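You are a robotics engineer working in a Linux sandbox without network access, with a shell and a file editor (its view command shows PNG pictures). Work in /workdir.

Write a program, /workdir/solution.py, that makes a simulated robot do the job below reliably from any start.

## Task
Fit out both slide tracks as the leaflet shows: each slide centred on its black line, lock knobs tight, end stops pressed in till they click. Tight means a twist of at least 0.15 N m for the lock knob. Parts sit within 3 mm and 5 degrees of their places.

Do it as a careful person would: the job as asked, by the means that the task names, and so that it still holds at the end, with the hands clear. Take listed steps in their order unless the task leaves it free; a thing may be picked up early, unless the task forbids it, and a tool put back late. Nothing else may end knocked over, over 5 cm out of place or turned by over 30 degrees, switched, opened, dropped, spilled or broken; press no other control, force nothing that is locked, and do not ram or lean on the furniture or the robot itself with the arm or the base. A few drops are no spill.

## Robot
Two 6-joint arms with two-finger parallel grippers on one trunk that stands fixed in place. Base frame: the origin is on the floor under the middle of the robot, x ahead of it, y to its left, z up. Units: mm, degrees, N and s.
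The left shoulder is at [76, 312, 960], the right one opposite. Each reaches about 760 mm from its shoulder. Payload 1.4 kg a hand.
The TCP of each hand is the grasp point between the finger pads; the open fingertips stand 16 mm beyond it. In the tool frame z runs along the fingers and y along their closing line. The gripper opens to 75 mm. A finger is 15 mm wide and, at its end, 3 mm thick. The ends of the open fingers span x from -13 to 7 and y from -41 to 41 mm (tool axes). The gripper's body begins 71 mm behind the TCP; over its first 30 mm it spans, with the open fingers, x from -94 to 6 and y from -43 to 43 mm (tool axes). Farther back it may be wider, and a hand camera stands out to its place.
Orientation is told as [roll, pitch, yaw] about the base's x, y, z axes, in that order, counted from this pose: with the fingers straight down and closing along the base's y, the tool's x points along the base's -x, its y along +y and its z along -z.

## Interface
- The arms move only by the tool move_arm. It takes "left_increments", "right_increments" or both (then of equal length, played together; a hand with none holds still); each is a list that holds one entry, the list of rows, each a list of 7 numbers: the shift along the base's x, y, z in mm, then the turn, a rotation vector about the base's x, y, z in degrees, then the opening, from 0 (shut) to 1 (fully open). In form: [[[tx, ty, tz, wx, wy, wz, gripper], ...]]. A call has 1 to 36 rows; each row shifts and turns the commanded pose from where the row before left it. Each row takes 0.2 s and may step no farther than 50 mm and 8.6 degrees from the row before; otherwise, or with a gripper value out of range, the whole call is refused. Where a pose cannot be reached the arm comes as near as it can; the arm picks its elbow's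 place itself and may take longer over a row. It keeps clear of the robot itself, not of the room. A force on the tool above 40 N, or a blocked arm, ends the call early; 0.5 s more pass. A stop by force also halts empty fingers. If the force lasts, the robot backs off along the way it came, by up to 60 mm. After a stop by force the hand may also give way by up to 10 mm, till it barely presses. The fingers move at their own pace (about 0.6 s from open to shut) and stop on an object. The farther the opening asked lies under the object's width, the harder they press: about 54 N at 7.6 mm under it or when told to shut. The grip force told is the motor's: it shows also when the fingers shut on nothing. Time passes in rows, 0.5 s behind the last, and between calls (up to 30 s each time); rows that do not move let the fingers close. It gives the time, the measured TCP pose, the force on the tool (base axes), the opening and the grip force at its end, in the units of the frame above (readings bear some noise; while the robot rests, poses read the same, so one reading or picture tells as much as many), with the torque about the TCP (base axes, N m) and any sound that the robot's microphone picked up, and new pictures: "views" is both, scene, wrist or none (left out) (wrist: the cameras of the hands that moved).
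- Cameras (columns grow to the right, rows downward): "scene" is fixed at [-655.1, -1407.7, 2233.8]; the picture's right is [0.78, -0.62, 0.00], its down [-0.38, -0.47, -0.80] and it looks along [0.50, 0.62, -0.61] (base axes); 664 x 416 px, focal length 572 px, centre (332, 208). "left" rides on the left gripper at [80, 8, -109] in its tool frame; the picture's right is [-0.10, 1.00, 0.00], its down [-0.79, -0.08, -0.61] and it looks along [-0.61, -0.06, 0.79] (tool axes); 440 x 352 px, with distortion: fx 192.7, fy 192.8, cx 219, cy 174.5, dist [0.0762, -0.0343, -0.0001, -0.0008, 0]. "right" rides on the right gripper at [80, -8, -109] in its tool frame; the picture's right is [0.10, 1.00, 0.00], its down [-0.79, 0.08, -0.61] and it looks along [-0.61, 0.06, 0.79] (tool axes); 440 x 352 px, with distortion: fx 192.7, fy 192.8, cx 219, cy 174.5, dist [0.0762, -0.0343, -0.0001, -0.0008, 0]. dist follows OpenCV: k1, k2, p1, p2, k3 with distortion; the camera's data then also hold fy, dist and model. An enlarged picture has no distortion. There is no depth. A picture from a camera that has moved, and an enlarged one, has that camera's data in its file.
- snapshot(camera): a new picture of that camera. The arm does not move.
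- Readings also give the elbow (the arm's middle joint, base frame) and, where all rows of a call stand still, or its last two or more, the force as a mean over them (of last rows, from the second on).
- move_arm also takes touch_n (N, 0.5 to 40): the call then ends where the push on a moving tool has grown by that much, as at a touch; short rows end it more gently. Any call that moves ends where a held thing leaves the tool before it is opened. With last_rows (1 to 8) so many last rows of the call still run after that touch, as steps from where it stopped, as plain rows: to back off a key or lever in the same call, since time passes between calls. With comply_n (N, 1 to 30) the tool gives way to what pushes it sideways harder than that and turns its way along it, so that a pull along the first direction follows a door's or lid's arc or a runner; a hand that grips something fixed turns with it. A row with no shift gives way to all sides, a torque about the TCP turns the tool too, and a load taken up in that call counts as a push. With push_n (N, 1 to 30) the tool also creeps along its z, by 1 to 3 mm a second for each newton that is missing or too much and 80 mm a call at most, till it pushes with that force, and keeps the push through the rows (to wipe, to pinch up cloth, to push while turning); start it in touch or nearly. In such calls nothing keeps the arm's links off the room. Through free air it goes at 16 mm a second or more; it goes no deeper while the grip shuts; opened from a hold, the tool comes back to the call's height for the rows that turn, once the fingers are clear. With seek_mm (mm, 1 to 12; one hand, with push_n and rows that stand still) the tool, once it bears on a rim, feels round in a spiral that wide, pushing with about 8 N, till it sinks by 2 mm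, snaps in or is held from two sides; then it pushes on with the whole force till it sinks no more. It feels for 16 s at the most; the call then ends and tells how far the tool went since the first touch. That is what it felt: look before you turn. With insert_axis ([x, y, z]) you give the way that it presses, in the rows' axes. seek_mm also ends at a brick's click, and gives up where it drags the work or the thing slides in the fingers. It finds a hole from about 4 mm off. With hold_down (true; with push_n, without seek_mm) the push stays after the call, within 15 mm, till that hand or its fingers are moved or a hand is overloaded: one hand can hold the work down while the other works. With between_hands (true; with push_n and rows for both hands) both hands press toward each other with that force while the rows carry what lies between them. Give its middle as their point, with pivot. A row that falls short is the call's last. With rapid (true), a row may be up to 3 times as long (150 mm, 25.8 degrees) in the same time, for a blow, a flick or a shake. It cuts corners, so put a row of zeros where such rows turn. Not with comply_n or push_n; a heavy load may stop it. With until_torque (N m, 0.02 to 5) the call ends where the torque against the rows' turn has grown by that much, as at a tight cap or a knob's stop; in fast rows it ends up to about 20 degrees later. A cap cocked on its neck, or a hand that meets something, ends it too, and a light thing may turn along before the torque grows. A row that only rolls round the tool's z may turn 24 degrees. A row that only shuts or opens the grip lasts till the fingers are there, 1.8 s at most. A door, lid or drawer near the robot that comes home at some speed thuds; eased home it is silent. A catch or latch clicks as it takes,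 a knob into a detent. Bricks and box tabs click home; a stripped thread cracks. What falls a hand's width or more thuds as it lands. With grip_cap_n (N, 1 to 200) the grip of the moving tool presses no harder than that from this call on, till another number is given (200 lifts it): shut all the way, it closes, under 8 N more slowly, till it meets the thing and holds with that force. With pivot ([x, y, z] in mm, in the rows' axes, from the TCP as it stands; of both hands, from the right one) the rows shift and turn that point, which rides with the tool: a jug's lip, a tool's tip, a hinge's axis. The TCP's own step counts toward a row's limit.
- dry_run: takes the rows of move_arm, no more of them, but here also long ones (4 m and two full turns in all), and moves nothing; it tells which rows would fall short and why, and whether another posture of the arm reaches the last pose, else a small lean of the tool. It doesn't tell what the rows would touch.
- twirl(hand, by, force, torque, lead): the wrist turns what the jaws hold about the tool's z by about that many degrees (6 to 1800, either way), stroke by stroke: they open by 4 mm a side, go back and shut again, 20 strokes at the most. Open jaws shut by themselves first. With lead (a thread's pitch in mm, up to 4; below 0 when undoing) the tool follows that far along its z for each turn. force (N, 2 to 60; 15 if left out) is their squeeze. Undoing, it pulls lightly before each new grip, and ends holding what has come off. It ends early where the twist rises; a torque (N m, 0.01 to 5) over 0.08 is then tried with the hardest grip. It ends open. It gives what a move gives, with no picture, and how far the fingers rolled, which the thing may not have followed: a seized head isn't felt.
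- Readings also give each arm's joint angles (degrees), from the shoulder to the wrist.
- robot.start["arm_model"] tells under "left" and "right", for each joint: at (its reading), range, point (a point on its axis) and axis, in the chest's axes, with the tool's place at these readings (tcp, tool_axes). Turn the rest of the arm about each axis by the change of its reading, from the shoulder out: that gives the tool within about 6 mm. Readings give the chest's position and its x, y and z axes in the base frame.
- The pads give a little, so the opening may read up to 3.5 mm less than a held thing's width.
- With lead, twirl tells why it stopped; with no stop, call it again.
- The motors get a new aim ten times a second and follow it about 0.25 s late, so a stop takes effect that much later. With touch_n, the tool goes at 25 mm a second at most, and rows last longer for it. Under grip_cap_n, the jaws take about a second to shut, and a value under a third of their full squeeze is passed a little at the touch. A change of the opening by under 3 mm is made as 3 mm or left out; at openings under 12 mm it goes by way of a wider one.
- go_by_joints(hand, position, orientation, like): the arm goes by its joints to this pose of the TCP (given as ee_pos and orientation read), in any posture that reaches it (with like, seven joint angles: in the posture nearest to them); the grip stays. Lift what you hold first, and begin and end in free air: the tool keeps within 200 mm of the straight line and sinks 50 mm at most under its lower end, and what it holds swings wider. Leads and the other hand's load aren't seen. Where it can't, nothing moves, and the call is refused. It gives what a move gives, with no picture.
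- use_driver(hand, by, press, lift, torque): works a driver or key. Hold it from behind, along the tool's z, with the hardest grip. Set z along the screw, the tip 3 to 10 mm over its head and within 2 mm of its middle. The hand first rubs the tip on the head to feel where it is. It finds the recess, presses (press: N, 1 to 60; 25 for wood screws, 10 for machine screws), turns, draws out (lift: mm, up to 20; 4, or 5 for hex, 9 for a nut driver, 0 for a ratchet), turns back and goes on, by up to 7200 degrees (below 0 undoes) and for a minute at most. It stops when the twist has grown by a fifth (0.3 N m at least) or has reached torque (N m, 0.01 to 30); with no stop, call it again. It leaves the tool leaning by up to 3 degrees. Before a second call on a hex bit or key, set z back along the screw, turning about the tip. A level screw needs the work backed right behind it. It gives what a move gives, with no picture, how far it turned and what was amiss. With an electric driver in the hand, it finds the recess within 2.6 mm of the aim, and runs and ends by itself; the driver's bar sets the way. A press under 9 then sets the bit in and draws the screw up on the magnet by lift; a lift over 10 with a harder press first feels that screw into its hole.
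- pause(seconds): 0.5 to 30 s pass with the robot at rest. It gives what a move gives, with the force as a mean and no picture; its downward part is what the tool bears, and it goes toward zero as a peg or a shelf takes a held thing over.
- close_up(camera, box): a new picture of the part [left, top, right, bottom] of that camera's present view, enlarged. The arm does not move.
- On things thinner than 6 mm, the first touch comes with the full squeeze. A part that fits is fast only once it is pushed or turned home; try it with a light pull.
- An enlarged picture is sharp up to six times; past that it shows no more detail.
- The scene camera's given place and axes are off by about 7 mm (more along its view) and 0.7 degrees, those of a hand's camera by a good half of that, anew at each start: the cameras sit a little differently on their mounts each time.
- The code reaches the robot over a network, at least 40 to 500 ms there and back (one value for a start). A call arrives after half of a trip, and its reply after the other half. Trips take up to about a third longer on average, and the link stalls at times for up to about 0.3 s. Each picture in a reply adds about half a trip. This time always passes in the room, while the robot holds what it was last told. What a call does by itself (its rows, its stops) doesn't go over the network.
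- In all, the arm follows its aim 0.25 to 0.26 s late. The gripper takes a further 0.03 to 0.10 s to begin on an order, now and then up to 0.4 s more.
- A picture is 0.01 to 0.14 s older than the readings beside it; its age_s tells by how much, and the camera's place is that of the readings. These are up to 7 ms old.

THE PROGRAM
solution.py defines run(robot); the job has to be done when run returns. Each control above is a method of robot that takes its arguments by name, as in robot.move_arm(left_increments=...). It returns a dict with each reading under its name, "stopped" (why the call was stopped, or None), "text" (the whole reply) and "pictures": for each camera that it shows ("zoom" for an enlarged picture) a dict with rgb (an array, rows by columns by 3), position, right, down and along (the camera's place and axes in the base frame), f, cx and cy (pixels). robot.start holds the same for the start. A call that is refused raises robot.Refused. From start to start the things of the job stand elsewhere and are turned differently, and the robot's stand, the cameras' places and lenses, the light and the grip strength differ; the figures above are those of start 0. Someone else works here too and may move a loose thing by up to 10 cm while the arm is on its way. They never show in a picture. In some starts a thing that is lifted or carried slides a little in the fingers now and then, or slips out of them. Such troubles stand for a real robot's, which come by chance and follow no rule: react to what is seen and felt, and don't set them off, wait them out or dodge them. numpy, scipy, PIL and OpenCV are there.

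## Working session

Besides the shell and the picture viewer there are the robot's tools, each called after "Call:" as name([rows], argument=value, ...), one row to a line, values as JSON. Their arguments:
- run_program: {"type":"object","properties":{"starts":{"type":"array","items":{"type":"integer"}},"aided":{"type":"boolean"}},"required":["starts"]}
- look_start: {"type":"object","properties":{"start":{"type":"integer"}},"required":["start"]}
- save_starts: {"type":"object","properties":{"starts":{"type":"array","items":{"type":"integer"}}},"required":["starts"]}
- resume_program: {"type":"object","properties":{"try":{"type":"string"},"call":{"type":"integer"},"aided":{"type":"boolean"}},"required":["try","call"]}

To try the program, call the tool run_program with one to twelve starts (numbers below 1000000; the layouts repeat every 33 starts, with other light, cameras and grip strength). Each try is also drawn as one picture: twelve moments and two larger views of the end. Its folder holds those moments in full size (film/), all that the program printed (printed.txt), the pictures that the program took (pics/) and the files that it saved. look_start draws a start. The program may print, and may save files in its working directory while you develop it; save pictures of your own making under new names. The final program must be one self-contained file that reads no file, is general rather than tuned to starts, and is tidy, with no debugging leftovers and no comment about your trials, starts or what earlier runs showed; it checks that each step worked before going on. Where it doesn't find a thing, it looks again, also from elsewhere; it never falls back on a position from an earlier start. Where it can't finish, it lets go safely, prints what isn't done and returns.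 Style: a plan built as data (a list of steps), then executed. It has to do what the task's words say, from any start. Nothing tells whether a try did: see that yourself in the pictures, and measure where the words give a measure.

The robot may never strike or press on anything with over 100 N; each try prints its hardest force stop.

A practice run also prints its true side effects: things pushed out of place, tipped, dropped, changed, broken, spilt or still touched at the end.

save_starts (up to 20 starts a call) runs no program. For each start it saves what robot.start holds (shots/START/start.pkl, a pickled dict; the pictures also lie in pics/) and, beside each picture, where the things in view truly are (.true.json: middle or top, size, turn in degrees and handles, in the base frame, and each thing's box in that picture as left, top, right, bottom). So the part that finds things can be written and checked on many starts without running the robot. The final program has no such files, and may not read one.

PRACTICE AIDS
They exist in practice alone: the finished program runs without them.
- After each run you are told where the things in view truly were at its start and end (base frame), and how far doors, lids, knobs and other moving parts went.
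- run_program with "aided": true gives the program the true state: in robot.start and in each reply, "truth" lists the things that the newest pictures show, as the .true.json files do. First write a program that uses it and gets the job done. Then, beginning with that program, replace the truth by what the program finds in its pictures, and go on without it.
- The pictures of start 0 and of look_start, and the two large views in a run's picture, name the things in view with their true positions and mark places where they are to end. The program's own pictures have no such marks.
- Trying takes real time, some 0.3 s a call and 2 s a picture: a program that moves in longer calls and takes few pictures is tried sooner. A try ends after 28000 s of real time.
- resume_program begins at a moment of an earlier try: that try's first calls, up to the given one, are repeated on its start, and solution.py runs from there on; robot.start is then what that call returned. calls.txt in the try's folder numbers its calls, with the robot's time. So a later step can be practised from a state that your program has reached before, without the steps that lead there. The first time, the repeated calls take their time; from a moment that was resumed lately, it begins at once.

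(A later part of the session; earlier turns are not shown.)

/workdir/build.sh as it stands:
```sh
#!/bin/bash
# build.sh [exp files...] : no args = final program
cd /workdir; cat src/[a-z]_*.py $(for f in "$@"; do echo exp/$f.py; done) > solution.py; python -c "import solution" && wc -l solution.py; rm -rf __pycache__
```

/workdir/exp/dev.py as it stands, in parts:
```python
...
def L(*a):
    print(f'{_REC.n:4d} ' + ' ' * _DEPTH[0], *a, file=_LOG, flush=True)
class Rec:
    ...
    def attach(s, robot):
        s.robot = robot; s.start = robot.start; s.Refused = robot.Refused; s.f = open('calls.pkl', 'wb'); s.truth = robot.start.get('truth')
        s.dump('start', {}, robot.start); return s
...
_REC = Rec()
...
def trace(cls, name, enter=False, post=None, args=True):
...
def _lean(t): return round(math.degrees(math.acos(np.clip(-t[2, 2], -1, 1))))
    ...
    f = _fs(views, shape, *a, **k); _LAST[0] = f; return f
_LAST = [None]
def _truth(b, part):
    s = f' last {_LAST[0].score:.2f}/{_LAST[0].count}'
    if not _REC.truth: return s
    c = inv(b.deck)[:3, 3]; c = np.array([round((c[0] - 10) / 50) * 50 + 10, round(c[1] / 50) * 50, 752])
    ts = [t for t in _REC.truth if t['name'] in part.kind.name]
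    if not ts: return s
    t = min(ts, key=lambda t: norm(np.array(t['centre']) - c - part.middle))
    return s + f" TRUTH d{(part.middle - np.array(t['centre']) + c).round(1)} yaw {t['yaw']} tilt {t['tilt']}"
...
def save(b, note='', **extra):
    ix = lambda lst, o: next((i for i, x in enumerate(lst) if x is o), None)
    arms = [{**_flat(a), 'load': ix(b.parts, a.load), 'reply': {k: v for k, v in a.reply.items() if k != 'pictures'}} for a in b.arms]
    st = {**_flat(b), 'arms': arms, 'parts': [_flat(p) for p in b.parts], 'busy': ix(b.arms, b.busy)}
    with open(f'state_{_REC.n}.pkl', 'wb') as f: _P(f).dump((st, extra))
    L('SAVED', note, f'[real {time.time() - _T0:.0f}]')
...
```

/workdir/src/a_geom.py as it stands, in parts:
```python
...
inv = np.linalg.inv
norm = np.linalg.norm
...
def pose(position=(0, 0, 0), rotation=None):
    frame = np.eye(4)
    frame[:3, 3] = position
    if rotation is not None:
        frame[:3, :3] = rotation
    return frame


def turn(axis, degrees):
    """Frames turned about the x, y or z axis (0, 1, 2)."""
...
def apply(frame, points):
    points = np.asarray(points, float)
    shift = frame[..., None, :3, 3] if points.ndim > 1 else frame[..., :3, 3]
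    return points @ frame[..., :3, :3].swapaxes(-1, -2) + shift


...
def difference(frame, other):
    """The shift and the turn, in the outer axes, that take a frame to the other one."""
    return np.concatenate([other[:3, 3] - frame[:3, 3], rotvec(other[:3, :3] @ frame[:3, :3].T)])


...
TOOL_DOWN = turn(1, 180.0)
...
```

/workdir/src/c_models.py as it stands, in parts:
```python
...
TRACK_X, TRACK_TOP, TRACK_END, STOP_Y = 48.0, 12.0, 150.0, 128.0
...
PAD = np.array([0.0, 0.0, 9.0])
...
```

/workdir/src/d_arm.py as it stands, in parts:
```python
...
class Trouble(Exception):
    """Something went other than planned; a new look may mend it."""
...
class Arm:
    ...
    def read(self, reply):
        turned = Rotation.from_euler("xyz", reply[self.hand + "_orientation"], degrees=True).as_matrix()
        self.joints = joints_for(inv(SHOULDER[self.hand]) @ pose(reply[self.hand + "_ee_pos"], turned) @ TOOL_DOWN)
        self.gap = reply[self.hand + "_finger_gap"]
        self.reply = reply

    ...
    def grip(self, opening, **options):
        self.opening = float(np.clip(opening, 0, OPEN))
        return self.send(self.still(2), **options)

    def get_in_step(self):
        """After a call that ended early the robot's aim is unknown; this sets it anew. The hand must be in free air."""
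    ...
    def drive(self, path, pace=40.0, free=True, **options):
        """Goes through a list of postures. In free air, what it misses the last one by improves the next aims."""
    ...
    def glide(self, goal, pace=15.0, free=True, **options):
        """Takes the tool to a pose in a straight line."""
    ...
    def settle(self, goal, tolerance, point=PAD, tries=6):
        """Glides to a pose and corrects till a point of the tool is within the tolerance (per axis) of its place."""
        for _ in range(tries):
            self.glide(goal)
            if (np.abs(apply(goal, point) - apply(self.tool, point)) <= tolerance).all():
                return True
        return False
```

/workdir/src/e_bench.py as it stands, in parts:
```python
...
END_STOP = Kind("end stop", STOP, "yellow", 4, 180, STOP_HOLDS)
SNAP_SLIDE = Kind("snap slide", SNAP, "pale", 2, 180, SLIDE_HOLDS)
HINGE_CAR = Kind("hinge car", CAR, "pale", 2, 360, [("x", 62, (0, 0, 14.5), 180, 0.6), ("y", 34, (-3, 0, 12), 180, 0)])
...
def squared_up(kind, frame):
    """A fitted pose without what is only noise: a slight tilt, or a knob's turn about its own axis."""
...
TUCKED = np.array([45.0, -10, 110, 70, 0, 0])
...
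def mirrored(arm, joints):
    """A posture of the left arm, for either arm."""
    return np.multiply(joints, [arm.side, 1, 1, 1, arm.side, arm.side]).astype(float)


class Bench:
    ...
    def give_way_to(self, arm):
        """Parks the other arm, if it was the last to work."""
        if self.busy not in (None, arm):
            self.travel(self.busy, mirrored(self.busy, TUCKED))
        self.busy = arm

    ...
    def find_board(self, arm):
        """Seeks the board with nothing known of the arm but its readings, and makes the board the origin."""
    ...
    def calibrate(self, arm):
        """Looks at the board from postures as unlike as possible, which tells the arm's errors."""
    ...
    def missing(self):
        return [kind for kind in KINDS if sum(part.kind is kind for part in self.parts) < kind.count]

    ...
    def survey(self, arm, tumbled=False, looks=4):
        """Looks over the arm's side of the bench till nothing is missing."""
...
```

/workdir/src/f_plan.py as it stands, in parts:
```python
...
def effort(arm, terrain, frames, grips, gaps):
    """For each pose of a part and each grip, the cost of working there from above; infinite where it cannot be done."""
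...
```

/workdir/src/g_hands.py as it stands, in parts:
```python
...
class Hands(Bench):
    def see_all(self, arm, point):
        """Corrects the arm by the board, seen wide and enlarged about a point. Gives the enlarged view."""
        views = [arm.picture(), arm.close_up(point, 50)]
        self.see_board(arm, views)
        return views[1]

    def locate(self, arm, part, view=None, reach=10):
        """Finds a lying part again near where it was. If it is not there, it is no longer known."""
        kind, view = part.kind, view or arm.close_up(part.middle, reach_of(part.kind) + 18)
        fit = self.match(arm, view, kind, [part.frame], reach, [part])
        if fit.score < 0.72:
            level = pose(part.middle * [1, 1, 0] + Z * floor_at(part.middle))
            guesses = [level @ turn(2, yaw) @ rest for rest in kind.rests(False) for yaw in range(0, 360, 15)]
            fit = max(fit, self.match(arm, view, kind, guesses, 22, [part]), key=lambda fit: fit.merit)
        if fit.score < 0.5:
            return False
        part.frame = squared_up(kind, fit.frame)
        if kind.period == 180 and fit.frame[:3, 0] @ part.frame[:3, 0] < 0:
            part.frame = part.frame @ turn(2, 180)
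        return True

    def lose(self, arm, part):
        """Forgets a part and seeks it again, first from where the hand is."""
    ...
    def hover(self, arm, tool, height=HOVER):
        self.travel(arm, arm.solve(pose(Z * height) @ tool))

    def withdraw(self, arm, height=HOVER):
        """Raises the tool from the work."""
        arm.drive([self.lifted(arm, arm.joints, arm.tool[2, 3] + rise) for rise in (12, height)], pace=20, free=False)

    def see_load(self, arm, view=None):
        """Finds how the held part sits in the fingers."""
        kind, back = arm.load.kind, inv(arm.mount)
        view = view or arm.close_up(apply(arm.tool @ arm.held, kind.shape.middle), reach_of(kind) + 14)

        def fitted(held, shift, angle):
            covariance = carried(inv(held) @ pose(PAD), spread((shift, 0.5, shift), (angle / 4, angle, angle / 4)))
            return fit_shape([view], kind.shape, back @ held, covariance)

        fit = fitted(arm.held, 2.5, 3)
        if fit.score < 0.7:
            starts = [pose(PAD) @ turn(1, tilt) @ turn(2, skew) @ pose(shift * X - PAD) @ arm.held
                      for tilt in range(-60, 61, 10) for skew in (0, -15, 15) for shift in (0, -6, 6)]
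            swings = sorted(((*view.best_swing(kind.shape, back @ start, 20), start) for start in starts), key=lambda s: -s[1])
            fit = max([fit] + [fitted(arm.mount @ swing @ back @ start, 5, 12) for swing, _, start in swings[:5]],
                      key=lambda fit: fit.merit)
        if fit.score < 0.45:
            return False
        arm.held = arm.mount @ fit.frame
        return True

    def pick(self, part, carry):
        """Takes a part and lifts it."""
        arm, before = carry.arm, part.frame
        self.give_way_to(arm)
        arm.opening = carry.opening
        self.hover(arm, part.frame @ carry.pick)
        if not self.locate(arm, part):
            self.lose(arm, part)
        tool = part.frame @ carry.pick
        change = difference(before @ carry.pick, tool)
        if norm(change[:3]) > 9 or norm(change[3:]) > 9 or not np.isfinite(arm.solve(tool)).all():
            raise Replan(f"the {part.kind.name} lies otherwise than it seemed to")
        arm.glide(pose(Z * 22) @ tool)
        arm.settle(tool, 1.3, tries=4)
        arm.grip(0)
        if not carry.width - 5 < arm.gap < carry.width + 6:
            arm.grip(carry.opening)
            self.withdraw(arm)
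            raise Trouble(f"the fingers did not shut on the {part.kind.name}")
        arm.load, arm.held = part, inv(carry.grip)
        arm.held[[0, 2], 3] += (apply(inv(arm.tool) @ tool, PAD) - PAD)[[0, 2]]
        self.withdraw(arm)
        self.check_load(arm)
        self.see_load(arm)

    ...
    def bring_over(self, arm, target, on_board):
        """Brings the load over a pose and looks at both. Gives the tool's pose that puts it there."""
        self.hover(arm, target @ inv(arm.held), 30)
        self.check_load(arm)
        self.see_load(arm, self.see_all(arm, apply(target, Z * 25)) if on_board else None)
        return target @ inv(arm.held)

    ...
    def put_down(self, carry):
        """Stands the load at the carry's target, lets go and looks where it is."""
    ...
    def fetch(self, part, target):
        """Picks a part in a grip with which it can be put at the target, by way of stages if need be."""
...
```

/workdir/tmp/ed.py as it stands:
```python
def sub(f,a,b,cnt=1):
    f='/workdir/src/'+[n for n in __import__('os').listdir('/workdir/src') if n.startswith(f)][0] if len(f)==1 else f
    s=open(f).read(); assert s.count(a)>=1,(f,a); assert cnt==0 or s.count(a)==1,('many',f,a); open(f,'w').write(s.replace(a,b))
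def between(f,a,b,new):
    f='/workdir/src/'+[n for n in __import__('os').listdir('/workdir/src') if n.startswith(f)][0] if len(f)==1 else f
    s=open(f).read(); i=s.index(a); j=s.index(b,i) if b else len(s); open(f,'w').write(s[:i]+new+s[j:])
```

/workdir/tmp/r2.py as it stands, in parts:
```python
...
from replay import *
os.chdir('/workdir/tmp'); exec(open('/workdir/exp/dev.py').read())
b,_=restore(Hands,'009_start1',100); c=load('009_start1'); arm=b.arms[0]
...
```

View /workdir/tmp/p.png

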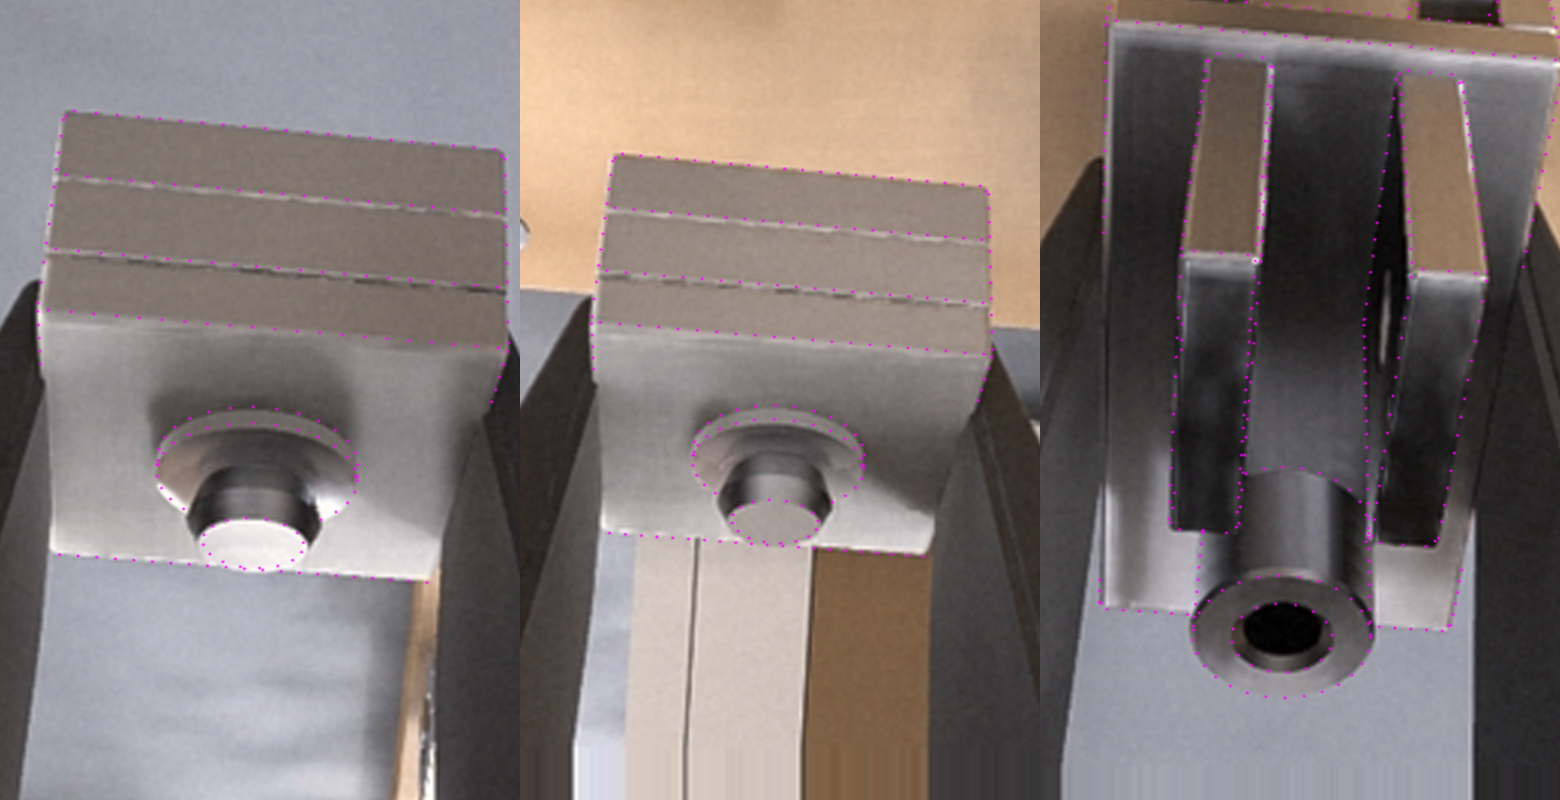

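```bash
cd /workdir && python - <<'E'
exec(open('/workdir/tmp/ed.py').read())
sub('g','''        if fit.score < 0.7:
            starts''','''        if fit.score < 0.66:
            starts''')
sub('g','''            fit = max([fit] + [fitted(arm.mount @ swing @ back @ start, 5, 12) for swing, _, start in swings[:5]],
                      key=lambda fit: fit.merit)
''','''            slipped = max((fitted(arm.mount @ swing @ back @ start, 5, 12) for swing, _, start in swings[:5]),
                          key=lambda fit: fit.merit)
            if slipped.score > fit.score + 0.12 and slipped.merit > fit.merit:
                fit = slipped
''')
sub('g','''        if kind.period == 180 and fit.frame[:3, 0] @ part.frame[:3, 0] < 0:
            part.frame = part.frame @ turn(2, 180)
        return True
''','''        return True
''')
sub('g','''        part.frame = squared_up(kind, fit.frame)
''','''        reverse = kind.period == 180 and fit.frame[:3, 0] @ part.frame[:3, 0] < 0
        part.frame = squared_up(kind, fit.frame) @ turn(2, 180 * reverse)
''')
sub('e','''        self.give_way_to(arm)
        view, fit = self.find_board(arm)
''','''        for other in self.arms:
            if other is not arm and not other.sightings:
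                other.get_in_step()
                other.drive([mirrored(other, TUCKED)])
        self.give_way_to(arm)
        view, fit = self.find_board(arm)
''')
E
cat > src/h_fit.py <<'E'


# ---------------------------------------------------------------- putting the parts on the tracks

CAGE_ROOM, CAGE_LEVEL, SET_BACK = 8.0, 15.0, 16.0
CAGES = np.array([pose(Z * (CAGE_LEVEL + 7 * math.cos(math.radians(lean)) + 6 * abs(math.sin(math.radians(lean)))))
                  @ turn(2, -90) @ turn(1, lean) @ turn(2, flip) @ TOOL_DOWN @ pose(-PAD)
                  for lean in np.arange(-60, 61, 7.5) for flip in (0, 180)])


def on_track(x, y):
    """The pose of a slide or stop on a track; a hinge car then has its ears toward the lettering."""
    return pose([x, y, 0]) @ turn(2, -90)


def length_of(kind):
    return float(np.ptp(kind.shape.corners[:, 0]))


class Fitter(Hands):
    def plan_push(self, part, x, y):
        """The arm, the cage and the end of the first stretch of a slide's cheapest way along the track."""
        start, terrain = part.frame[1, 3], self.terrain([part])
        stations = np.linspace(start, y, int(abs(y - start) / 20) + 2)
        frames = np.array([on_track(x, station) for station in stations])
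        costs = np.hstack([effort(arm, terrain, frames, CAGES, length_of(part.kind) + CAGE_ROOM) for arm in self.arms])
        rest = np.zeros(len(stations))
        for first in range(len(stations) - 2, -1, -1):
            ways = np.maximum.accumulate(costs[first:])[1:] + 2 + rest[first + 1:, None]
            rest[first] = ways.min()
        if not np.isfinite(rest[0]):
            raise Trouble(f"the {part.kind.name} cannot be reached on its track")
        ways += np.repeat([0.0 if arm is self.busy else 0.7 for arm in self.arms], len(CAGES))
        last, choice = np.unravel_index(ways.argmin(), ways.shape)
        return self.arms[choice // len(CAGES)], CAGES[choice % len(CAGES)], stations[last + 1]

    def look_at(self, arm, part):
        if not self.locate(arm, part, self.see_all(arm, part.middle)):
            self.withdraw(arm)
            if not self.locate(arm, part, self.see_all(arm, part.middle), reach=20):
                self.lose(arm, part)

    def push(self, part, x, y):
        """Moves a slide along a track toward y between loosely open jaws, as far as one arm does well."""
        arm, cage, end = self.plan_push(part, x, y)
        length = length_of(part.kind)
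        self.give_way_to(arm)
        arm.opening = length + CAGE_ROOM
        self.hover(arm, on_track(x, part.frame[1, 3]) @ cage, 36)
        self.look_at(arm, part)
        at = part.frame[1, 3]
        arm.glide(pose(Z * 14) @ on_track(x, at) @ cage)
        arm.settle(on_track(x, at) @ cage, (2, 2, 1.2), tries=4)
        for _ in range(5):
            lead = math.copysign((arm.gap - length) / 2, end - at)
            while abs(end - at) > 1e-6:
                stride = 24 if at - length / 2 < 5 - TRACK_END else 70
                at += float(np.clip(end - at, -stride, stride))
                goal = on_track(x, at + lead) @ cage
                if abs(end - at) < 1e-6 and end == y:
                    goal = pose(-Y * np.sign(lead)) @ goal if abs(at + lead - apply(arm.tool, PAD)[1]) > 12 else goal
                arm.glide(goal, pace=stride / 4, free=False)
                if abs(difference(arm.tool, goal)[1]) > 7:
                    end = at = apply(arm.tool, PAD)[1] - lead
            part.frame = on_track(x, apply(arm.tool, PAD)[1] - lead)
            self.look_at(arm, part)
            at = part.frame[1, 3]
            if end != y or abs(at - y) < 1.0:
                break
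        arm.grip(arm.opening + 5)
        self.withdraw(arm)

    def fit_slide(self, kind, x, y):
        start = on_track(x, -TRACK_END - SET_BACK - length_of(kind) / 2)
        part = min((p for p in self.parts if p.kind is kind and p.track is None), key=lambda p: norm(p.middle - start[:3, 3]))
        self.put_down(self.fetch(part, start))
        for _ in range(4):
            if abs(part.frame[1, 3] - y) < 1.2:
                break
            self.push(part, x, y)
        part.track = x
        return part
E
cat >> exp/dev.py <<'E'
trace(Fitter, 'push', True); trace(Fitter, 'plan_push', post=lambda s, r, *a: f'lean {_lean(r[1])}')
E
python - <<'E'
exec(open('/workdir/tmp/ed.py').read())
sub('/workdir/exp/dev.py',"    c = inv(b.deck)[:3, 3]; c = np.array([round((c[0] - 10) / 50) * 50 + 10, round(c[1] / 50) * 50, 752])","    c = np.array([*_BC[int(os.getcwd().split('start')[-1]) % 33], 752])")
sub('/workdir/exp/dev.py',"_LAST = [None]","_LAST = [None]\n_BC={0:(560,0),1:(560,-50),2:(510,100),3:(510,-100),4:(510,-100),8:(510,-100),16:(510,-100),5:(460,-150),6:(510,0),11:(510,0),7:(510,100),9:(510,100),10:(510,100),12:(460,-50),14:(460,100),15:(460,0),17:(460,0),19:(410,-200),13:(460,50),18:(510,-100)}")
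E
cat > exp/s2.py <<'E'
def run(robot):
    b=Fitter(_REC.attach(robot))
    try:
        for arm in b.arms:
            b.calibrate(arm); b.survey(arm)
        save(b,'surveyed '+str([k.name for k in b.missing()]))
        for kind,x,y in ((HINGE_CAR,-48,0),(SNAP_SLIDE,48,75)):
            b.fit_slide(kind,x,y); save(b,kind.name)
        part=min((p for p in b.parts if p.kind is END_STOP),key=lambda p:norm(p.middle-(48,128,0)))
        c=b.fetch(part,pose([48,128,0])@turn(2,-90)); b.bring_over(c.arm,c.target,True); save(b,'stop',target=c.target)
    except Exception: L(traceback.format_exc())
    print('missing',[k.name for k in b.missing()],'real',round(time.time()-_T0))
E
./build.sh dev s2
```

```text
1587 solution.py
```

Call:
run_program(starts=[12,1,4], aided=true)

```text
start 12: the program ran to its end; ended at 203 s after 97 calls; force stops 0; side effects: none; picture: runs/010_start12/film.png
truly, at the start (base frame, mm): snap slide middle [462.0, -490.0, 752.0], turned -88.0 degrees; hinge car middle [573.0, -433.0, 762.0], turned 137.0 degrees; eye slide middle [285.0, -465.0, 760.0], turned 62.0 degrees; snap slide middle [301.0, -269.0, 752.0], turned -101.0 degrees; hinge car middle [370.0, -474.0, 762.0], turned 126.0 degrees; eye slide middle [370.0, -348.0, 760.0], turned 7.0 degrees; lock knob middle [607.0, 370.0, 752.0], turned 13.0 degrees; lock knob middle [500.0, 242.0, 753.0], turned -4.0 degrees; end stop middle [262.0, 299.0, 751.0], turned -10.0 degrees; end stop middle [359.0, 274.0, 751.0], turned 138.0 degrees; end stop middle [435.0, 243.0, 751.0], turned -124.0 degrees; end stop middle [479.0, 331.0, 751.0], turned -108.0 degrees; hood bow middle [440.0, -579.0, 836.0], turned 0.0 degrees; slide track leaflet middle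 [684.0, -11.0, 873.0], turned -94.0 degrees
truly, at the end (base frame, mm): snap slide middle [462.0, -490.0, 752.0], turned -88.0 degrees; hinge car middle [573.0, -433.0, 762.0], turned 137.0 degrees; eye slide middle [285.0, -465.0, 760.0], turned 62.0 degrees; snap slide middle [301.0, -269.0, 752.0], turned -101.0 degrees; hinge car middle [370.0, -474.0, 762.0], turned 126.0 degrees; eye slide middle [370.0, -348.0, 760.0], turned 7.0 degrees; lock knob middle [607.0, 370.0, 752.0], turned 13.0 degrees; lock knob middle [500.0, 242.0, 753.0], turned -4.0 degrees; end stop middle [262.0, 299.0, 751.0], turned -10.0 degrees; end stop middle [359.0, 274.0, 751.0], turned 138.0 degrees; end stop middle [435.0, 243.0, 751.0], turned -124.0 degrees; end stop middle [479.0, 331.0, 751.0], turned -108.0 degrees; hood bow middle [440.0, -579.0, 836.0], turned 0.0 degrees; hood bow middle [440.0, -651.0, 836.0], turned 0.0 degrees; thumb nut middle [278.0, -800.0, 750.0], turned -90.0 degrees; teak pad middle [440.0, -720.0, 750.0], turned -90.0 degrees
missing [] real 194

start 1: the program ran to its end; ended at 451 s after 227 calls; force stops 0; side effects: track stop2 is still touched; picture: runs/010_start1/film.png
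truly, at the start (base frame, mm): snap slide middle [353.0, -298.0, 752.0], turned -95.0 degrees; hinge car middle [391.0, -221.0, 762.0], turned 42.0 degrees; eye slide middle [528.0, -456.0, 760.0], turned -33.0 degrees; snap slide middle [414.0, -460.0, 752.0], turned -140.0 degrees; hinge car middle [405.0, -379.0, 762.0], turned 22.0 degrees; eye slide middle [636.0, -348.0, 760.0], turned -76.0 degrees; lock knob middle [637.0, 364.0, 752.0], turned 74.0 degrees; lock knob middle [693.0, 260.0, 752.0], turned 75.0 degrees; end stop middle [422.0, 96.0, 751.0], turned 139.0 degrees; end stop middle [490.0, 256.0, 751.0], turned -148.0 degrees; end stop middle [548.0, 230.0, 751.0], turned 146.0 degrees; end stop middle [558.0, 335.0, 751.0], turned -123.0 degrees
truly, at the end (base frame, mm): snap slide middle [609.0, 24.0, 764.0], turned -90.0 degrees; eye slide middle [528.0, -456.0, 760.0], turned -33.0 degrees; snap slide middle [414.0, -460.0, 752.0], turned -140.0 degrees; hinge car middle [405.0, -379.0, 762.0], turned 22.0 degrees; eye slide middle [636.0, -348.0, 760.0], turned -76.0 degrees; lock knob middle [637.0, 364.0, 752.0], turned 74.0 degrees; lock knob middle [693.0, 260.0, 752.0], turned 75.0 degrees; end stop middle [422.0, 96.0, 751.0], turned 139.0 degrees; end stop middle [610.0, 80.0, 792.0], turned 90.0 degrees; end stop middle [558.0, 335.0, 751.0], turned -123.0 degrees; slide track leaflet middle [779.0, -39.0, 873.0], turned -89.0 degrees; webbing roll middle [800.0, 300.0, 753.0], turned 180.0 degrees; hood bow middle [540.0, -579.0, 836.0], turned 0.0 degrees; hood bow middle [540.0, -651.0, 836.0], turned 0.0 degrees
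missing [] real 399

start 4: the program ran to its end; ended at 330 s after 191 calls; force stops 0; side effects: none; picture: runs/010_start4/film.png
truly, at the start (base frame, mm): snap slide middle [323.0, -35.0, 752.0], turned -44.0 degrees; hinge car middle [339.0, -272.0, 762.0], turned -174.0 degrees; eye slide middle [606.0, -450.0, 760.0], turned 168.0 degrees; snap slide middle [348.0, -336.0, 752.0], turned 28.0 degrees; hinge car middle [618.0, -546.0, 762.0], turned -138.0 degrees; eye slide middle [723.0, -411.0, 760.0], turned 26.0 degrees; lock knob middle [466.0, 205.0, 752.0], turned -147.0 degrees; lock knob middle [619.0, 100.0, 750.0], turned -101.0 degrees; end stop middle [353.0, 142.0, 751.0], turned -90.0 degrees; end stop middle [368.0, 326.0, 751.0], turned -170.0 degrees; end stop middle [525.0, 225.0, 751.0], turned -111.0 degrees; end stop middle [500.0, 321.0, 751.0], turned -123.0 degrees
truly, at the end (base frame, mm): snap slide middle [323.0, -35.0, 752.0], turned -44.0 degrees; hinge car middle [462.0, -104.0, 774.0], turned -90.0 degrees; eye slide middle [606.0, -450.0, 760.0], turned 168.0 degrees; snap slide middle [390.0, -376.0, 752.0], turned 27.0 degrees; hinge car middle [618.0, -546.0, 762.0], turned -138.0 degrees; eye slide middle [723.0, -411.0, 760.0], turned 26.0 degrees; lock knob middle [466.0, 205.0, 752.0], turned -147.0 degrees; lock knob middle [619.0, 100.0, 750.0], turned -101.0 degrees; end stop middle [353.0, 142.0, 751.0], turned -90.0 degrees; end stop middle [368.0, 326.0, 751.0], turned -170.0 degrees; end stop middle [525.0, 225.0, 751.0], turned -111.0 degrees; end stop middle [500.0, 321.0, 751.0], turned -123.0 degrees; hood bow middle [490.0, -629.0, 836.0], turned 0.0 degrees; hood bow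 middle [490.0, -701.0, 836.0], turned 0.0 degrees
missing [] real 321
```

```bash
cd /workdir && cat > tmp/sh.sh <<'E'
#!/bin/bash
# sh.sh run from to [grep -v pattern]
awk -v a=${2:-0} -v b=${3:-99999} '{n=$1+0} /^ *[0-9]+ /{cur=n} cur>=a && cur<=b' /workdir/runs/$1/dev.txt | grep -Ev "${4:-NOTHING}|^ +~|^    [a-z]|File .*in w$|match ->" | sed -E 's/ +/ /g; s/\[ /[/g; s/ \]/]/g; s/ dq\[[^]]*\]//; s/-> None//; s/drive -> True/dr/; s/ n[0-9]+ q/ q/' | cut -c1-${W:-170}
E
chmod +x tmp/sh.sh; tmp/sh.sh 010_start12 88; echo; tmp/sh.sh 010_start4 90 200 'note|identify'
```

```text
 88 identify left [136. 420. 4.] False -> <lock knob [144.3 435. -0.8][-78.9 60.9 80.7]> 
 89 identify left [20. 296. 4.] False -> <lock knob [41.3 307.4 -0.][-66.2 69.7 67.7]> 
 90 identify left [-116. 312. 4.] False -> <end stop [-101.2 324.2 -11.1][0. -0. 137.7]> 
 91 identify left [148. 328. 4.] False  
 92 identify left [-48. 276. 4.] False  
 93 identify left [-104. 44. 4.] False  
 94 dr l t197.6 q[7. 36. 68. 81. 11. -75.] dp[-0.5 1.1 0.5] at[0.6 322.6 195.9] F[-2.1, 0.4, -0.5] gap0.0
 96 identify left [-192. 344. 4.] False -> <end stop [-200.1 347.9 -10.2][0. -0. 169.7]> 
 96 }  
 96 SAVED surveyed [] [real 190]
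 96 PLAN <hinge car [-90.9 -423.9 -11.8][0. 0. 125.9]> right w 34 o 48 lean 22 > 23 to [-48. -197. 0.][0. 0. -90.] True 0.5s
 96 pick <hinge car [-90.9 -423.9 -11.8][0. 0. 125.9]> Carry { [real 190]
 97 dr l t203.1 q[45. -10. 110. 70. 0. -0.] dp[1.1 -0.1 0.7] at[-241.7 506.1 239.4] F[2.1, 1.0, 0.7] gap0.0
 97 pick RAISED Trouble('the right arm has no free way')
 97 Traceback (most recent call last):
 File "solution.py", line 1583, in run
 File "solution.py", line 1460, in fit_slide
 File "solution.py", line 1380, in fetch
 File "solution.py", line 1325, in pick
 File "solution.py", line 1291, in hover
 File "solution.py", line 918, in travel
<run_path>.Trouble: the right arm has no free way


 90 see_leaflet  4.33 [240.1 -8.6 -12.2][-0.1 0. -0.2]
 90 }  [-0.55 0.27 0.76 2.7 1.88 -2.79 39.27 17.39 5.3 0.04 -0.65 -2.21 1.01 -0.75 -0. 0.01 -0.15 -0.02] deck [514.5 -111.7 757.5][0. 0. -2.9]
 90 survey left { [real 174]
 91 dr l t183.8 q[-27. 36. 62. 76. -2. 19.] dp[-1.5 -0.9 -0.2] at[-78. 241. 206.1] F[-3.5, 0.5, -0.7] gap0.0
 102 dr l t199.5 q[-23. 40. 63. 81. 6. -61.] dp[-4.5 3.1 -3.9] at[-101.9 196.4 182.7] F[-2.2, 0.2, -0.6] gap0.0
 106 }  
 106 SAVED surveyed [] [real 202]
 106 PLAN <hinge car [-171.8 -171.4 -11.6][0. -0. -173.7]> right w 34 o 48 lean 0 > 0 to [-48. -197. 0.][0. 0. -90.] True 0.3s
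 106 pick <hinge car [-171.8 -171.4 -11.6][0. -0. -173.7]> Carry { [real 202]
 107 dr l t209.0 q[45. -10. 110. 70. 0. 1.] dp[0.1 1.5 2.9] at[-280.2 550.6 240.9] F[3.0, -0.5, 1.2] gap0.0
 108 dr r t213.3 q[5. 24. 118. 38. -2. -0.] dp[1.9 -1.1 -0.9] at[-166.9 -172.2 53.5] F[0.2, -0.6, 1.4] gap47.6
 109 locate right <hinge car [-171.8 -171.4 -11.6][0. -0. -173.7]> -> True <hinge car [-172. -170.5 -12.2][0. -0. -173.8]> last 0.79/515 TRUTH d[-1. 1.5 -0.] yaw -174.0 t
 110 dr r t215.7 q[5. 28. 119. 33. -2. 1.] dp[0.7 1.4 -0.6] at[-168.3 -168.7 30.2] F[-0.1, -0.9, 0.9] gap47.6
 111 dr r t217.5 q[5. 31. 120. 29. -2. 0.] dp[-1.1 -1. 0.2] at[-170.2 -171.2 9.] F[0.4, 0.0, 2.1] gap47.6
 111 settle -> True 
 112 grip 0 -> True gap 33.7 force 53.4 at[-170.3 -171.5 8.5]
 113 dr r t221.0 q[5. 25. 118. 38. -2. 0.] dp[-2.7 0.6 -4.8] at[-173. -170.9 48.7] F[0.6, -0.6, -2.7] gap33.7
 114 see_load right -> True [1.6 -0. 20.4][179.9 -0. 1.3] -> [-174.7 -171.1 28.4][-0.2 0.1 -173.5] last 0.80/459 TRUTH d[-1.7 -0.1 0.5] yaw -174.0 tilt 0
 114 }  
 114 put_down Carry { [real 214]
 115 dr r t225.3 q[7. 40. 95. 47. -1. -82.] dp[-3.8 1.3 -4.7] at[-51.9 -193.8 45.7] F[-3.7, -0.7, -1.7] gap33.7
 117 see_load right View -> True [1.1 0. 23.8][-179.7 -0.2 -3.2] -> [-51.2 -194.5 21.7][0.6 1.4 -90.] last 0.78/452 TRUTH d[0. -0. -0.1] yaw -90.0 tilt 1
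 118 dr r t228.6 q[7. 42. 96. 44. -1. -81.] dp[-3.7 0.4 -2.5] at[-51.6 -194.7 26.2] F[-0.1, -0.8, -0.5] gap33.7
 119 dr r t230.0 q[7. 42. 95. 44. -0. -81.] dp[-1.8 0.4 -1.3] at[-49.7 -194.7 27.5] F[-3.1, -0.3, -1.6] gap33.7
 120 dr r t231.2 q[7. 42. 95. 44. 0. -81.] dp[0.9 0.2 0.4] at[-46.9 -194.9 29.2] F[-3.6, 0.3, -1.6] gap33.7
 121 dr r t232.4 q[7. 42. 95. 43. -0. -81.] dp[0.9 1.1 0.] at[-46.9 -194. 28.8] F[3.9, -0.4, -2.4] gap33.7
 121 settle -> False 
 122 dr r t234.3 q[7. 43. 95. 43. 0. -81.] dp[0. -1.2 0.7] at[-47.8 -196.3 23.5] F[-0.6, 0.1, 0.5] gap33.7
 123 grip 48.00 -> True gap 47.7 force 0.0 at[-46.7 -196.3 23.3]
 124 dr r t237.8 q[7. 38. 93. 50. 0. -81.] dp[-0.3 0.8 -2.7] at[-47. -195.5 65.6] F[1.4, 0.0, -0.6] gap47.7
 126 locate right <hinge car [-48. -198.2 -0.3][0. -0. -90.1]> View -> True <hinge car [-47.8 -196.3 -0.5][0. 0. -89.9]> last 0.81/493 TRUTH d[0.2 0.7 -0.4] yaw -90.0 til
 126 }  
 126 push <hinge car [-47.8 -196.3 -0.5][0. 0. -89.9]> -48 0 { [real 233]
 126 plan_push <hinge car [-47.8 -196.3 -0.5][0. 0. -89.9]> -48 0 -> (right,[-0. -0. 31.][-127.3 127.3 0.],0.00) lean 0
 127 dr r t244.2 q[-1. 45. 77. 57. -2. 1.] dp[2.8 0.2 5.9] at[-45.2 -196.1 72.9] F[-0.3, -0.3, 1.6] gap69.9
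 129 locate right <hinge car [-47.8 -196.3 -0.5][0. 0. -89.9]> View -> True <hinge car [-47.8 -196.5 -0.5][-0. 0. -89.8]> last 0.78/426 TRUTH d[0.2 0.5 -0.4] yaw -90.0 ti
 130 dr r t247.7 q[-1. 48. 79. 53. -1. 2.] dp[0.1 -2.5 1.7] at[-47.9 -199.1 46.7] F[0.4, 1.0, 0.0] gap69.9
 131 dr r t249.3 q[-1. 49. 80. 51. -2. 2.] dp[0.9 0.8 -0.1] at[-47.1 -195.8 30.9] F[-1.7, -0.7, 0.8] gap69.9
 131 settle -> True 
 132 dr r t251.6 q[3. 50. 80. 51. -2. 5.] dp[0. -2.1 -0.7] at[-48. -170.7 30.3] F[-2.8, -1.1, 1.3] gap69.9
 133 dr r t253.8 q[6. 50. 79. 51. -1. 8.] dp[-0.5 -3.9 -0.9] at[-48.5 -148.5 30.1] F[-3.3, -0.8, 0.3] gap69.9
 134 dr r t256.0 q[9. 51. 78. 52. -2. 11.] dp[-0.3 -3.9 -0.9] at[-48.3 -124.5 30.1] F[-3.0, -2.3, 0.5] gap69.9
 135 dr r t258.2 q[12. 52. 76. 53. -1. 14.] dp[0.1 -4.1 -0.7] at[-47.9 -100.7 30.3] F[-4.2, -1.7, 0.5] gap69.9
 136 dr r t260.9 q[20. 57. 66. 58. -1. 22.] dp[-0.1 -4.9 -0.6] at[-48.1 -31.5 30.4] F[-4.2, -1.9, 0.4] gap69.9
 137 dr r t262.8 q[23. 60. 60. 61. -1. 26.] dp[0.3 -4.8 -0.2] at[-47.7 -1.8 30.8] F[-1.9, -2.4, 0.6] gap69.9
 139 locate right <hinge car [-48. -6. 0.][0. 0. -90.]> View -> True <hinge car [-47.8 -5.1 -0.5][-0. 0. -90.5]> last 0.79/426 TRUTH d[0.2 3.9 -0.3] yaw -91.0 tilt 0
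 140 dr r t266.0 q[23. 60. 61. 60. -2. 25.] dp[1.4 -4.3 -1.5] at[-46.6 -0.3 29.5] F[4.1, 1.4, -1.0] gap69.9
 142 locate right <hinge car [-48. -4.5 0.][0. 0. -90.]> View -> True <hinge car [-47.8 -4.4 -0.5][-0. -0. -90.3]> last 0.80/422 TRUTH d[0.2 3.6 -0.3] yaw -90.0 tilt 0
 143 dr r t268.9 q[23. 59. 61. 60. -2. 25.] dp[0.3 -3.5 -2.] at[-47.7 0.5 29.] F[5.4, 1.3, 0.2] gap69.9
 145 locate right <hinge car [-48. -3.6 0.][0. 0. -90.]> View -> True <hinge car [-48. -3.3 -0.5][-0. 0. -90.3]> last 0.81/424 TRUTH d[0. 3.7 -0.3] yaw -90.0 tilt 0
 146 dr r t271.9 q[23. 59. 61. 60. -2. 25.] dp[0.2 -3.4 -2.5] at[-47.8 0.6 28.5] F[4.9, 1.5, -0.1] gap69.9
 148 locate right <hinge car [-48. -3.5 0.][0. 0. -90.]> View -> True <hinge car [-48. -3.2 -0.4][0. -0. -90.2]> last 0.80/401 TRUTH d[-0. 3.8 -0.3] yaw -90.0 tilt 0
 149 dr r t275.0 q[23. 59. 61. 60. -2. 25.] dp[-0.4 -2.9 -2.1] at[-48.4 1. 28.9] F[0.2, -0.4, 0.1] gap69.9
 151 locate right <hinge car [-48. -3. 0.][0. 0. -90.]> View -> True <hinge car [-48.1 -2.9 -0.5][0. 0. -90.]> last 0.79/400 TRUTH d[-0.1 4.1 -0.3] yaw -90.0 tilt 0
 152 grip 75.00 -> True gap 74.8 force 0.1 at[-48.1 2.9 29.1]
 153 dr r t280.2 q[23. 57. 56. 67. -2. 25.] dp[0. -0.7 -4.6] at[-48.1 2.2 69.5] F[-0.1, 0.3, -1.4] gap74.8
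 153 }  
 153 push <hinge car [-48.1 -2.9 -0.5][0. 0. -90.]> -48 0 { [real 273]
 153 plan_push <hinge car [-48.1 -2.9 -0.5][0. 0. -90.]> -48 0 -> (right,[0. -1.2 31.6][-123.4 123.4 8.1],0.00) lean 8
 154 dr r t283.2 q[24. 47. 73. 53. 0. 25.] dp[0.2 1.2 3.] at[-49. -1.7 70.7] F[0.5, -0.7, 1.6] gap69.9
 156 locate right <hinge car [-48.1 -2.9 -0.5][0. 0. -90.]> View -> True <hinge car [-48. -2.8 -0.5][0. 0. -90.1]> last 0.84/400 TRUTH d[-0. 4.2 -0.4] yaw -90.0 tilt 0
 157 dr r t286.8 q[23. 49. 76. 48. 0. 25.] dp[0.3 -0.2 -0.7] at[-48.8 -3. 45.] F[0.8, 0.4, 0.6] gap69.9
 158 dr r t288.4 q[24. 51. 77. 46. 0. 26.] dp[-0.4 0.6 -1.3] at[-49.6 -2.2 30.3] F[0.8, 0.0, 1.2] gap69.9
 159 dr r t289.8 q[23. 51. 77. 46. 0. 25.] dp[-0.7 -1.1 -0.6] at[-49.9 -3.9 31.] F[0.6, 0.8, -0.3] gap69.9
 159 settle -> True 
 160 dr r t291.3 q[24. 52. 74. 47. 1. 26.] dp[3.8 -1.6 1.] at[-45.4 2.3 32.6] F[-2.6, -1.5, 1.6] gap69.9
 162 locate right <hinge car [-48. -1.7 0.][0. 0. -90.]> View -> True <hinge car [-48.1 -2.6 -0.5][0. -0. -89.8]> last 0.79/381 TRUTH d[-0.1 4.4 -0.4] yaw -90.0 tilt 0
 163 dr r t294.4 q[24. 52. 75. 47. 1. 26.] dp[1.2 -1.7 -0.7] at[-48. 2.2 30.9] F[5.3, 1.0, -1.2] gap69.9
 165 locate right <hinge car [-48. -1.8 0.][0. 0. -90.]> View -> True <hinge car [-48.3 -2. -0.5][0. -0. -90.]> last 0.79/387 TRUTH d[-0.3 4. -0.3] yaw -90.0 tilt 0
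 166 dr r t297.3 q[24. 52. 75. 47. 1. 26.] dp[1. -1.8 -1.5] at[-48.1 2.1 30.1] F[4.3, 0.9, -0.5] gap69.9
 168 locate right <hinge car [-48. -1.9 0.][0. 0. -90.]> View -> True <hinge car [-48.4 -1.8 -0.5][-0. 0. -90.]> last 0.79/379 TRUTH d[-0.4 4.2 -0.3] yaw -90.0 tilt 0
 169 dr r t300.0 q[24. 52. 75. 47. 1. 26.] dp[0.8 -1.8 -1.6] at[-48.4 2.2 30.1] F[3.8, 0.2, -0.6] gap69.9
 171 locate right <hinge car [-48. -1.9 0.][0. 0. -90.]> View -> True <hinge car [-48.5 -1.8 -0.4][0. 0. -89.8]> last 0.81/379 TRUTH d[-0.5 4.2 -0.3] yaw -90.0 tilt 0
 172 dr r t302.8 q[24. 52. 75. 47. 1. 26.] dp[0.5 -1.6 -1.7] at[-48.7 2.3 29.9] F[2.3, 0.7, -1.0] gap69.9
 174 locate right <hinge car [-48. -1.7 0.][0. 0. -90.]> View -> True <hinge car [-48.4 -1.7 -0.5][0. -0. -90.1]> last 0.82/379 TRUTH d[-0.4 4.3 -0.3] yaw -90.0 tilt 0
 175 grip 75.00 -> True gap 74.9 force 0.0 at[-49.2 2.6 29.5]
 176 dr r t307.8 q[24. 49. 71. 54. 1. 26.] dp[-0.1 -0. -4.4] at[-49.2 2.6 70.1] F[0.2, -0.4, -1.6] gap74.9
 176 }  
 176 push <hinge car [-48.4 -1.7 -0.5][0. -0. -90.1]> -48 0 { [real 301]
 176 plan_push <hinge car [-48.4 -1.7 -0.5][0. -0. -90.1]> -48 0 -> (right,[0. -1.2 31.6][-123.4 123.4 8.1],0.00) lean 8
 177 dr r t310.4 q[24. 47. 73. 52. 0. 26.] dp[-0.1 2.9 1.2] at[-49.3 1.2 68.9] F[-0.4, -0.5, 1.6] gap69.9
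 179 locate right <hinge car [-48.4 -1.7 -0.5][0. -0. -90.1]> View -> True <hinge car [-48.3 -5.5 -0.4][0. -0. -90.1]> last 0.79/437 TRUTH d[-0.3 0.5 -0.2] yaw -90.0 tilt
 180 dr r t314.0 q[24. 50. 75. 49. 1. 26.] dp[-0.9 0.4 -2.6] at[-50. -5.1 43.1] F[1.6, 0.9, 1.3] gap69.9
 181 dr r t315.6 q[24. 51. 76. 47. 1. 26.] dp[0.6 -0.4 1.8] at[-48.6 -5.8 33.4] F[0.8, 1.2, 1.7] gap69.9
 182 dr r t317.1 q[24. 51. 77. 46. 1. 26.] dp[-1.2 0.8 -1.1] at[-50.4 -4.6 30.6] F[2.9, 0.9, -1.1] gap69.9
 182 settle -> True 
 183 dr r t318.7 q[24. 51. 75. 47. 1. 26.] dp[1.6 -1.9 1.7] at[-47.5 2.1 33.4] F[-4.7, -3.3, 1.4] gap69.9
 185 locate right <hinge car [-48. -1.9 0.][0. 0. -90.]> View -> True <hinge car [-48.3 -0.5 -0.4][0. 0. -90.2]> last 0.80/381 TRUTH d[-0.3 4.5 -0.3] yaw -90.0 tilt 0
 186 grip 75.00 -> True gap 75.0 force 0.3 at[-47.6 5.9 33.6]
 187 dr r t323.6 q[25. 48. 70. 55. 1. 27.] dp[0.2 0. -3.9] at[-47.4 5.9 74.7] F[0.6, 0.0, -0.7] gap74.9
 187 }  
 187 SAVED hinge car [real 314]
 187 PLAN <snap slide [-162.6 -236.4 -10.9][-0. -0. 28.2]> right w 34 o 48 lean 0 > 0 to [48. -182. 0.][0. 0. -90.] True 0.2s
 187 pick <snap slide [-162.6 -236.4 -10.9][-0. -0. 28.2]> Carry { [real 314]
 188 dr r t327.4 q[-4. 24. 117. 39. -2. -30.] dp[-1.3 2. 0.6] at[-163.9 -234.4 55.8] F[1.2, 0.3, 1.6] gap47.9
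 189 locate right <snap slide [-162.6 -236.4 -10.9][-0. -0. 28.2]> -> False <snap slide [-162.6 -236.4 -10.9][-0. -0. 28.2]> last 0.11/239 TRUTH d[-42.6 39.6 1.6] yaw 27.
 191 survey right True { [real 321]
 191 }  
 191 survey left True { [real 321]
 191 }  
 191 lose RAISED Replan('the snap slide was not where it had been')
 191 pick RAISED Replan('the snap slide was not where it had been')
 191 Traceback (most recent call last):
 File "solution.py", line 1583, in run
 File "solution.py", line 1460, in fit_slide
 File "solution.py", line 1380, in fetch
 File "solution.py", line 1327, in pick
 File "solution.py", line 1288, in lose
<run_path>.Replan: the snap slide was not where it had been
```

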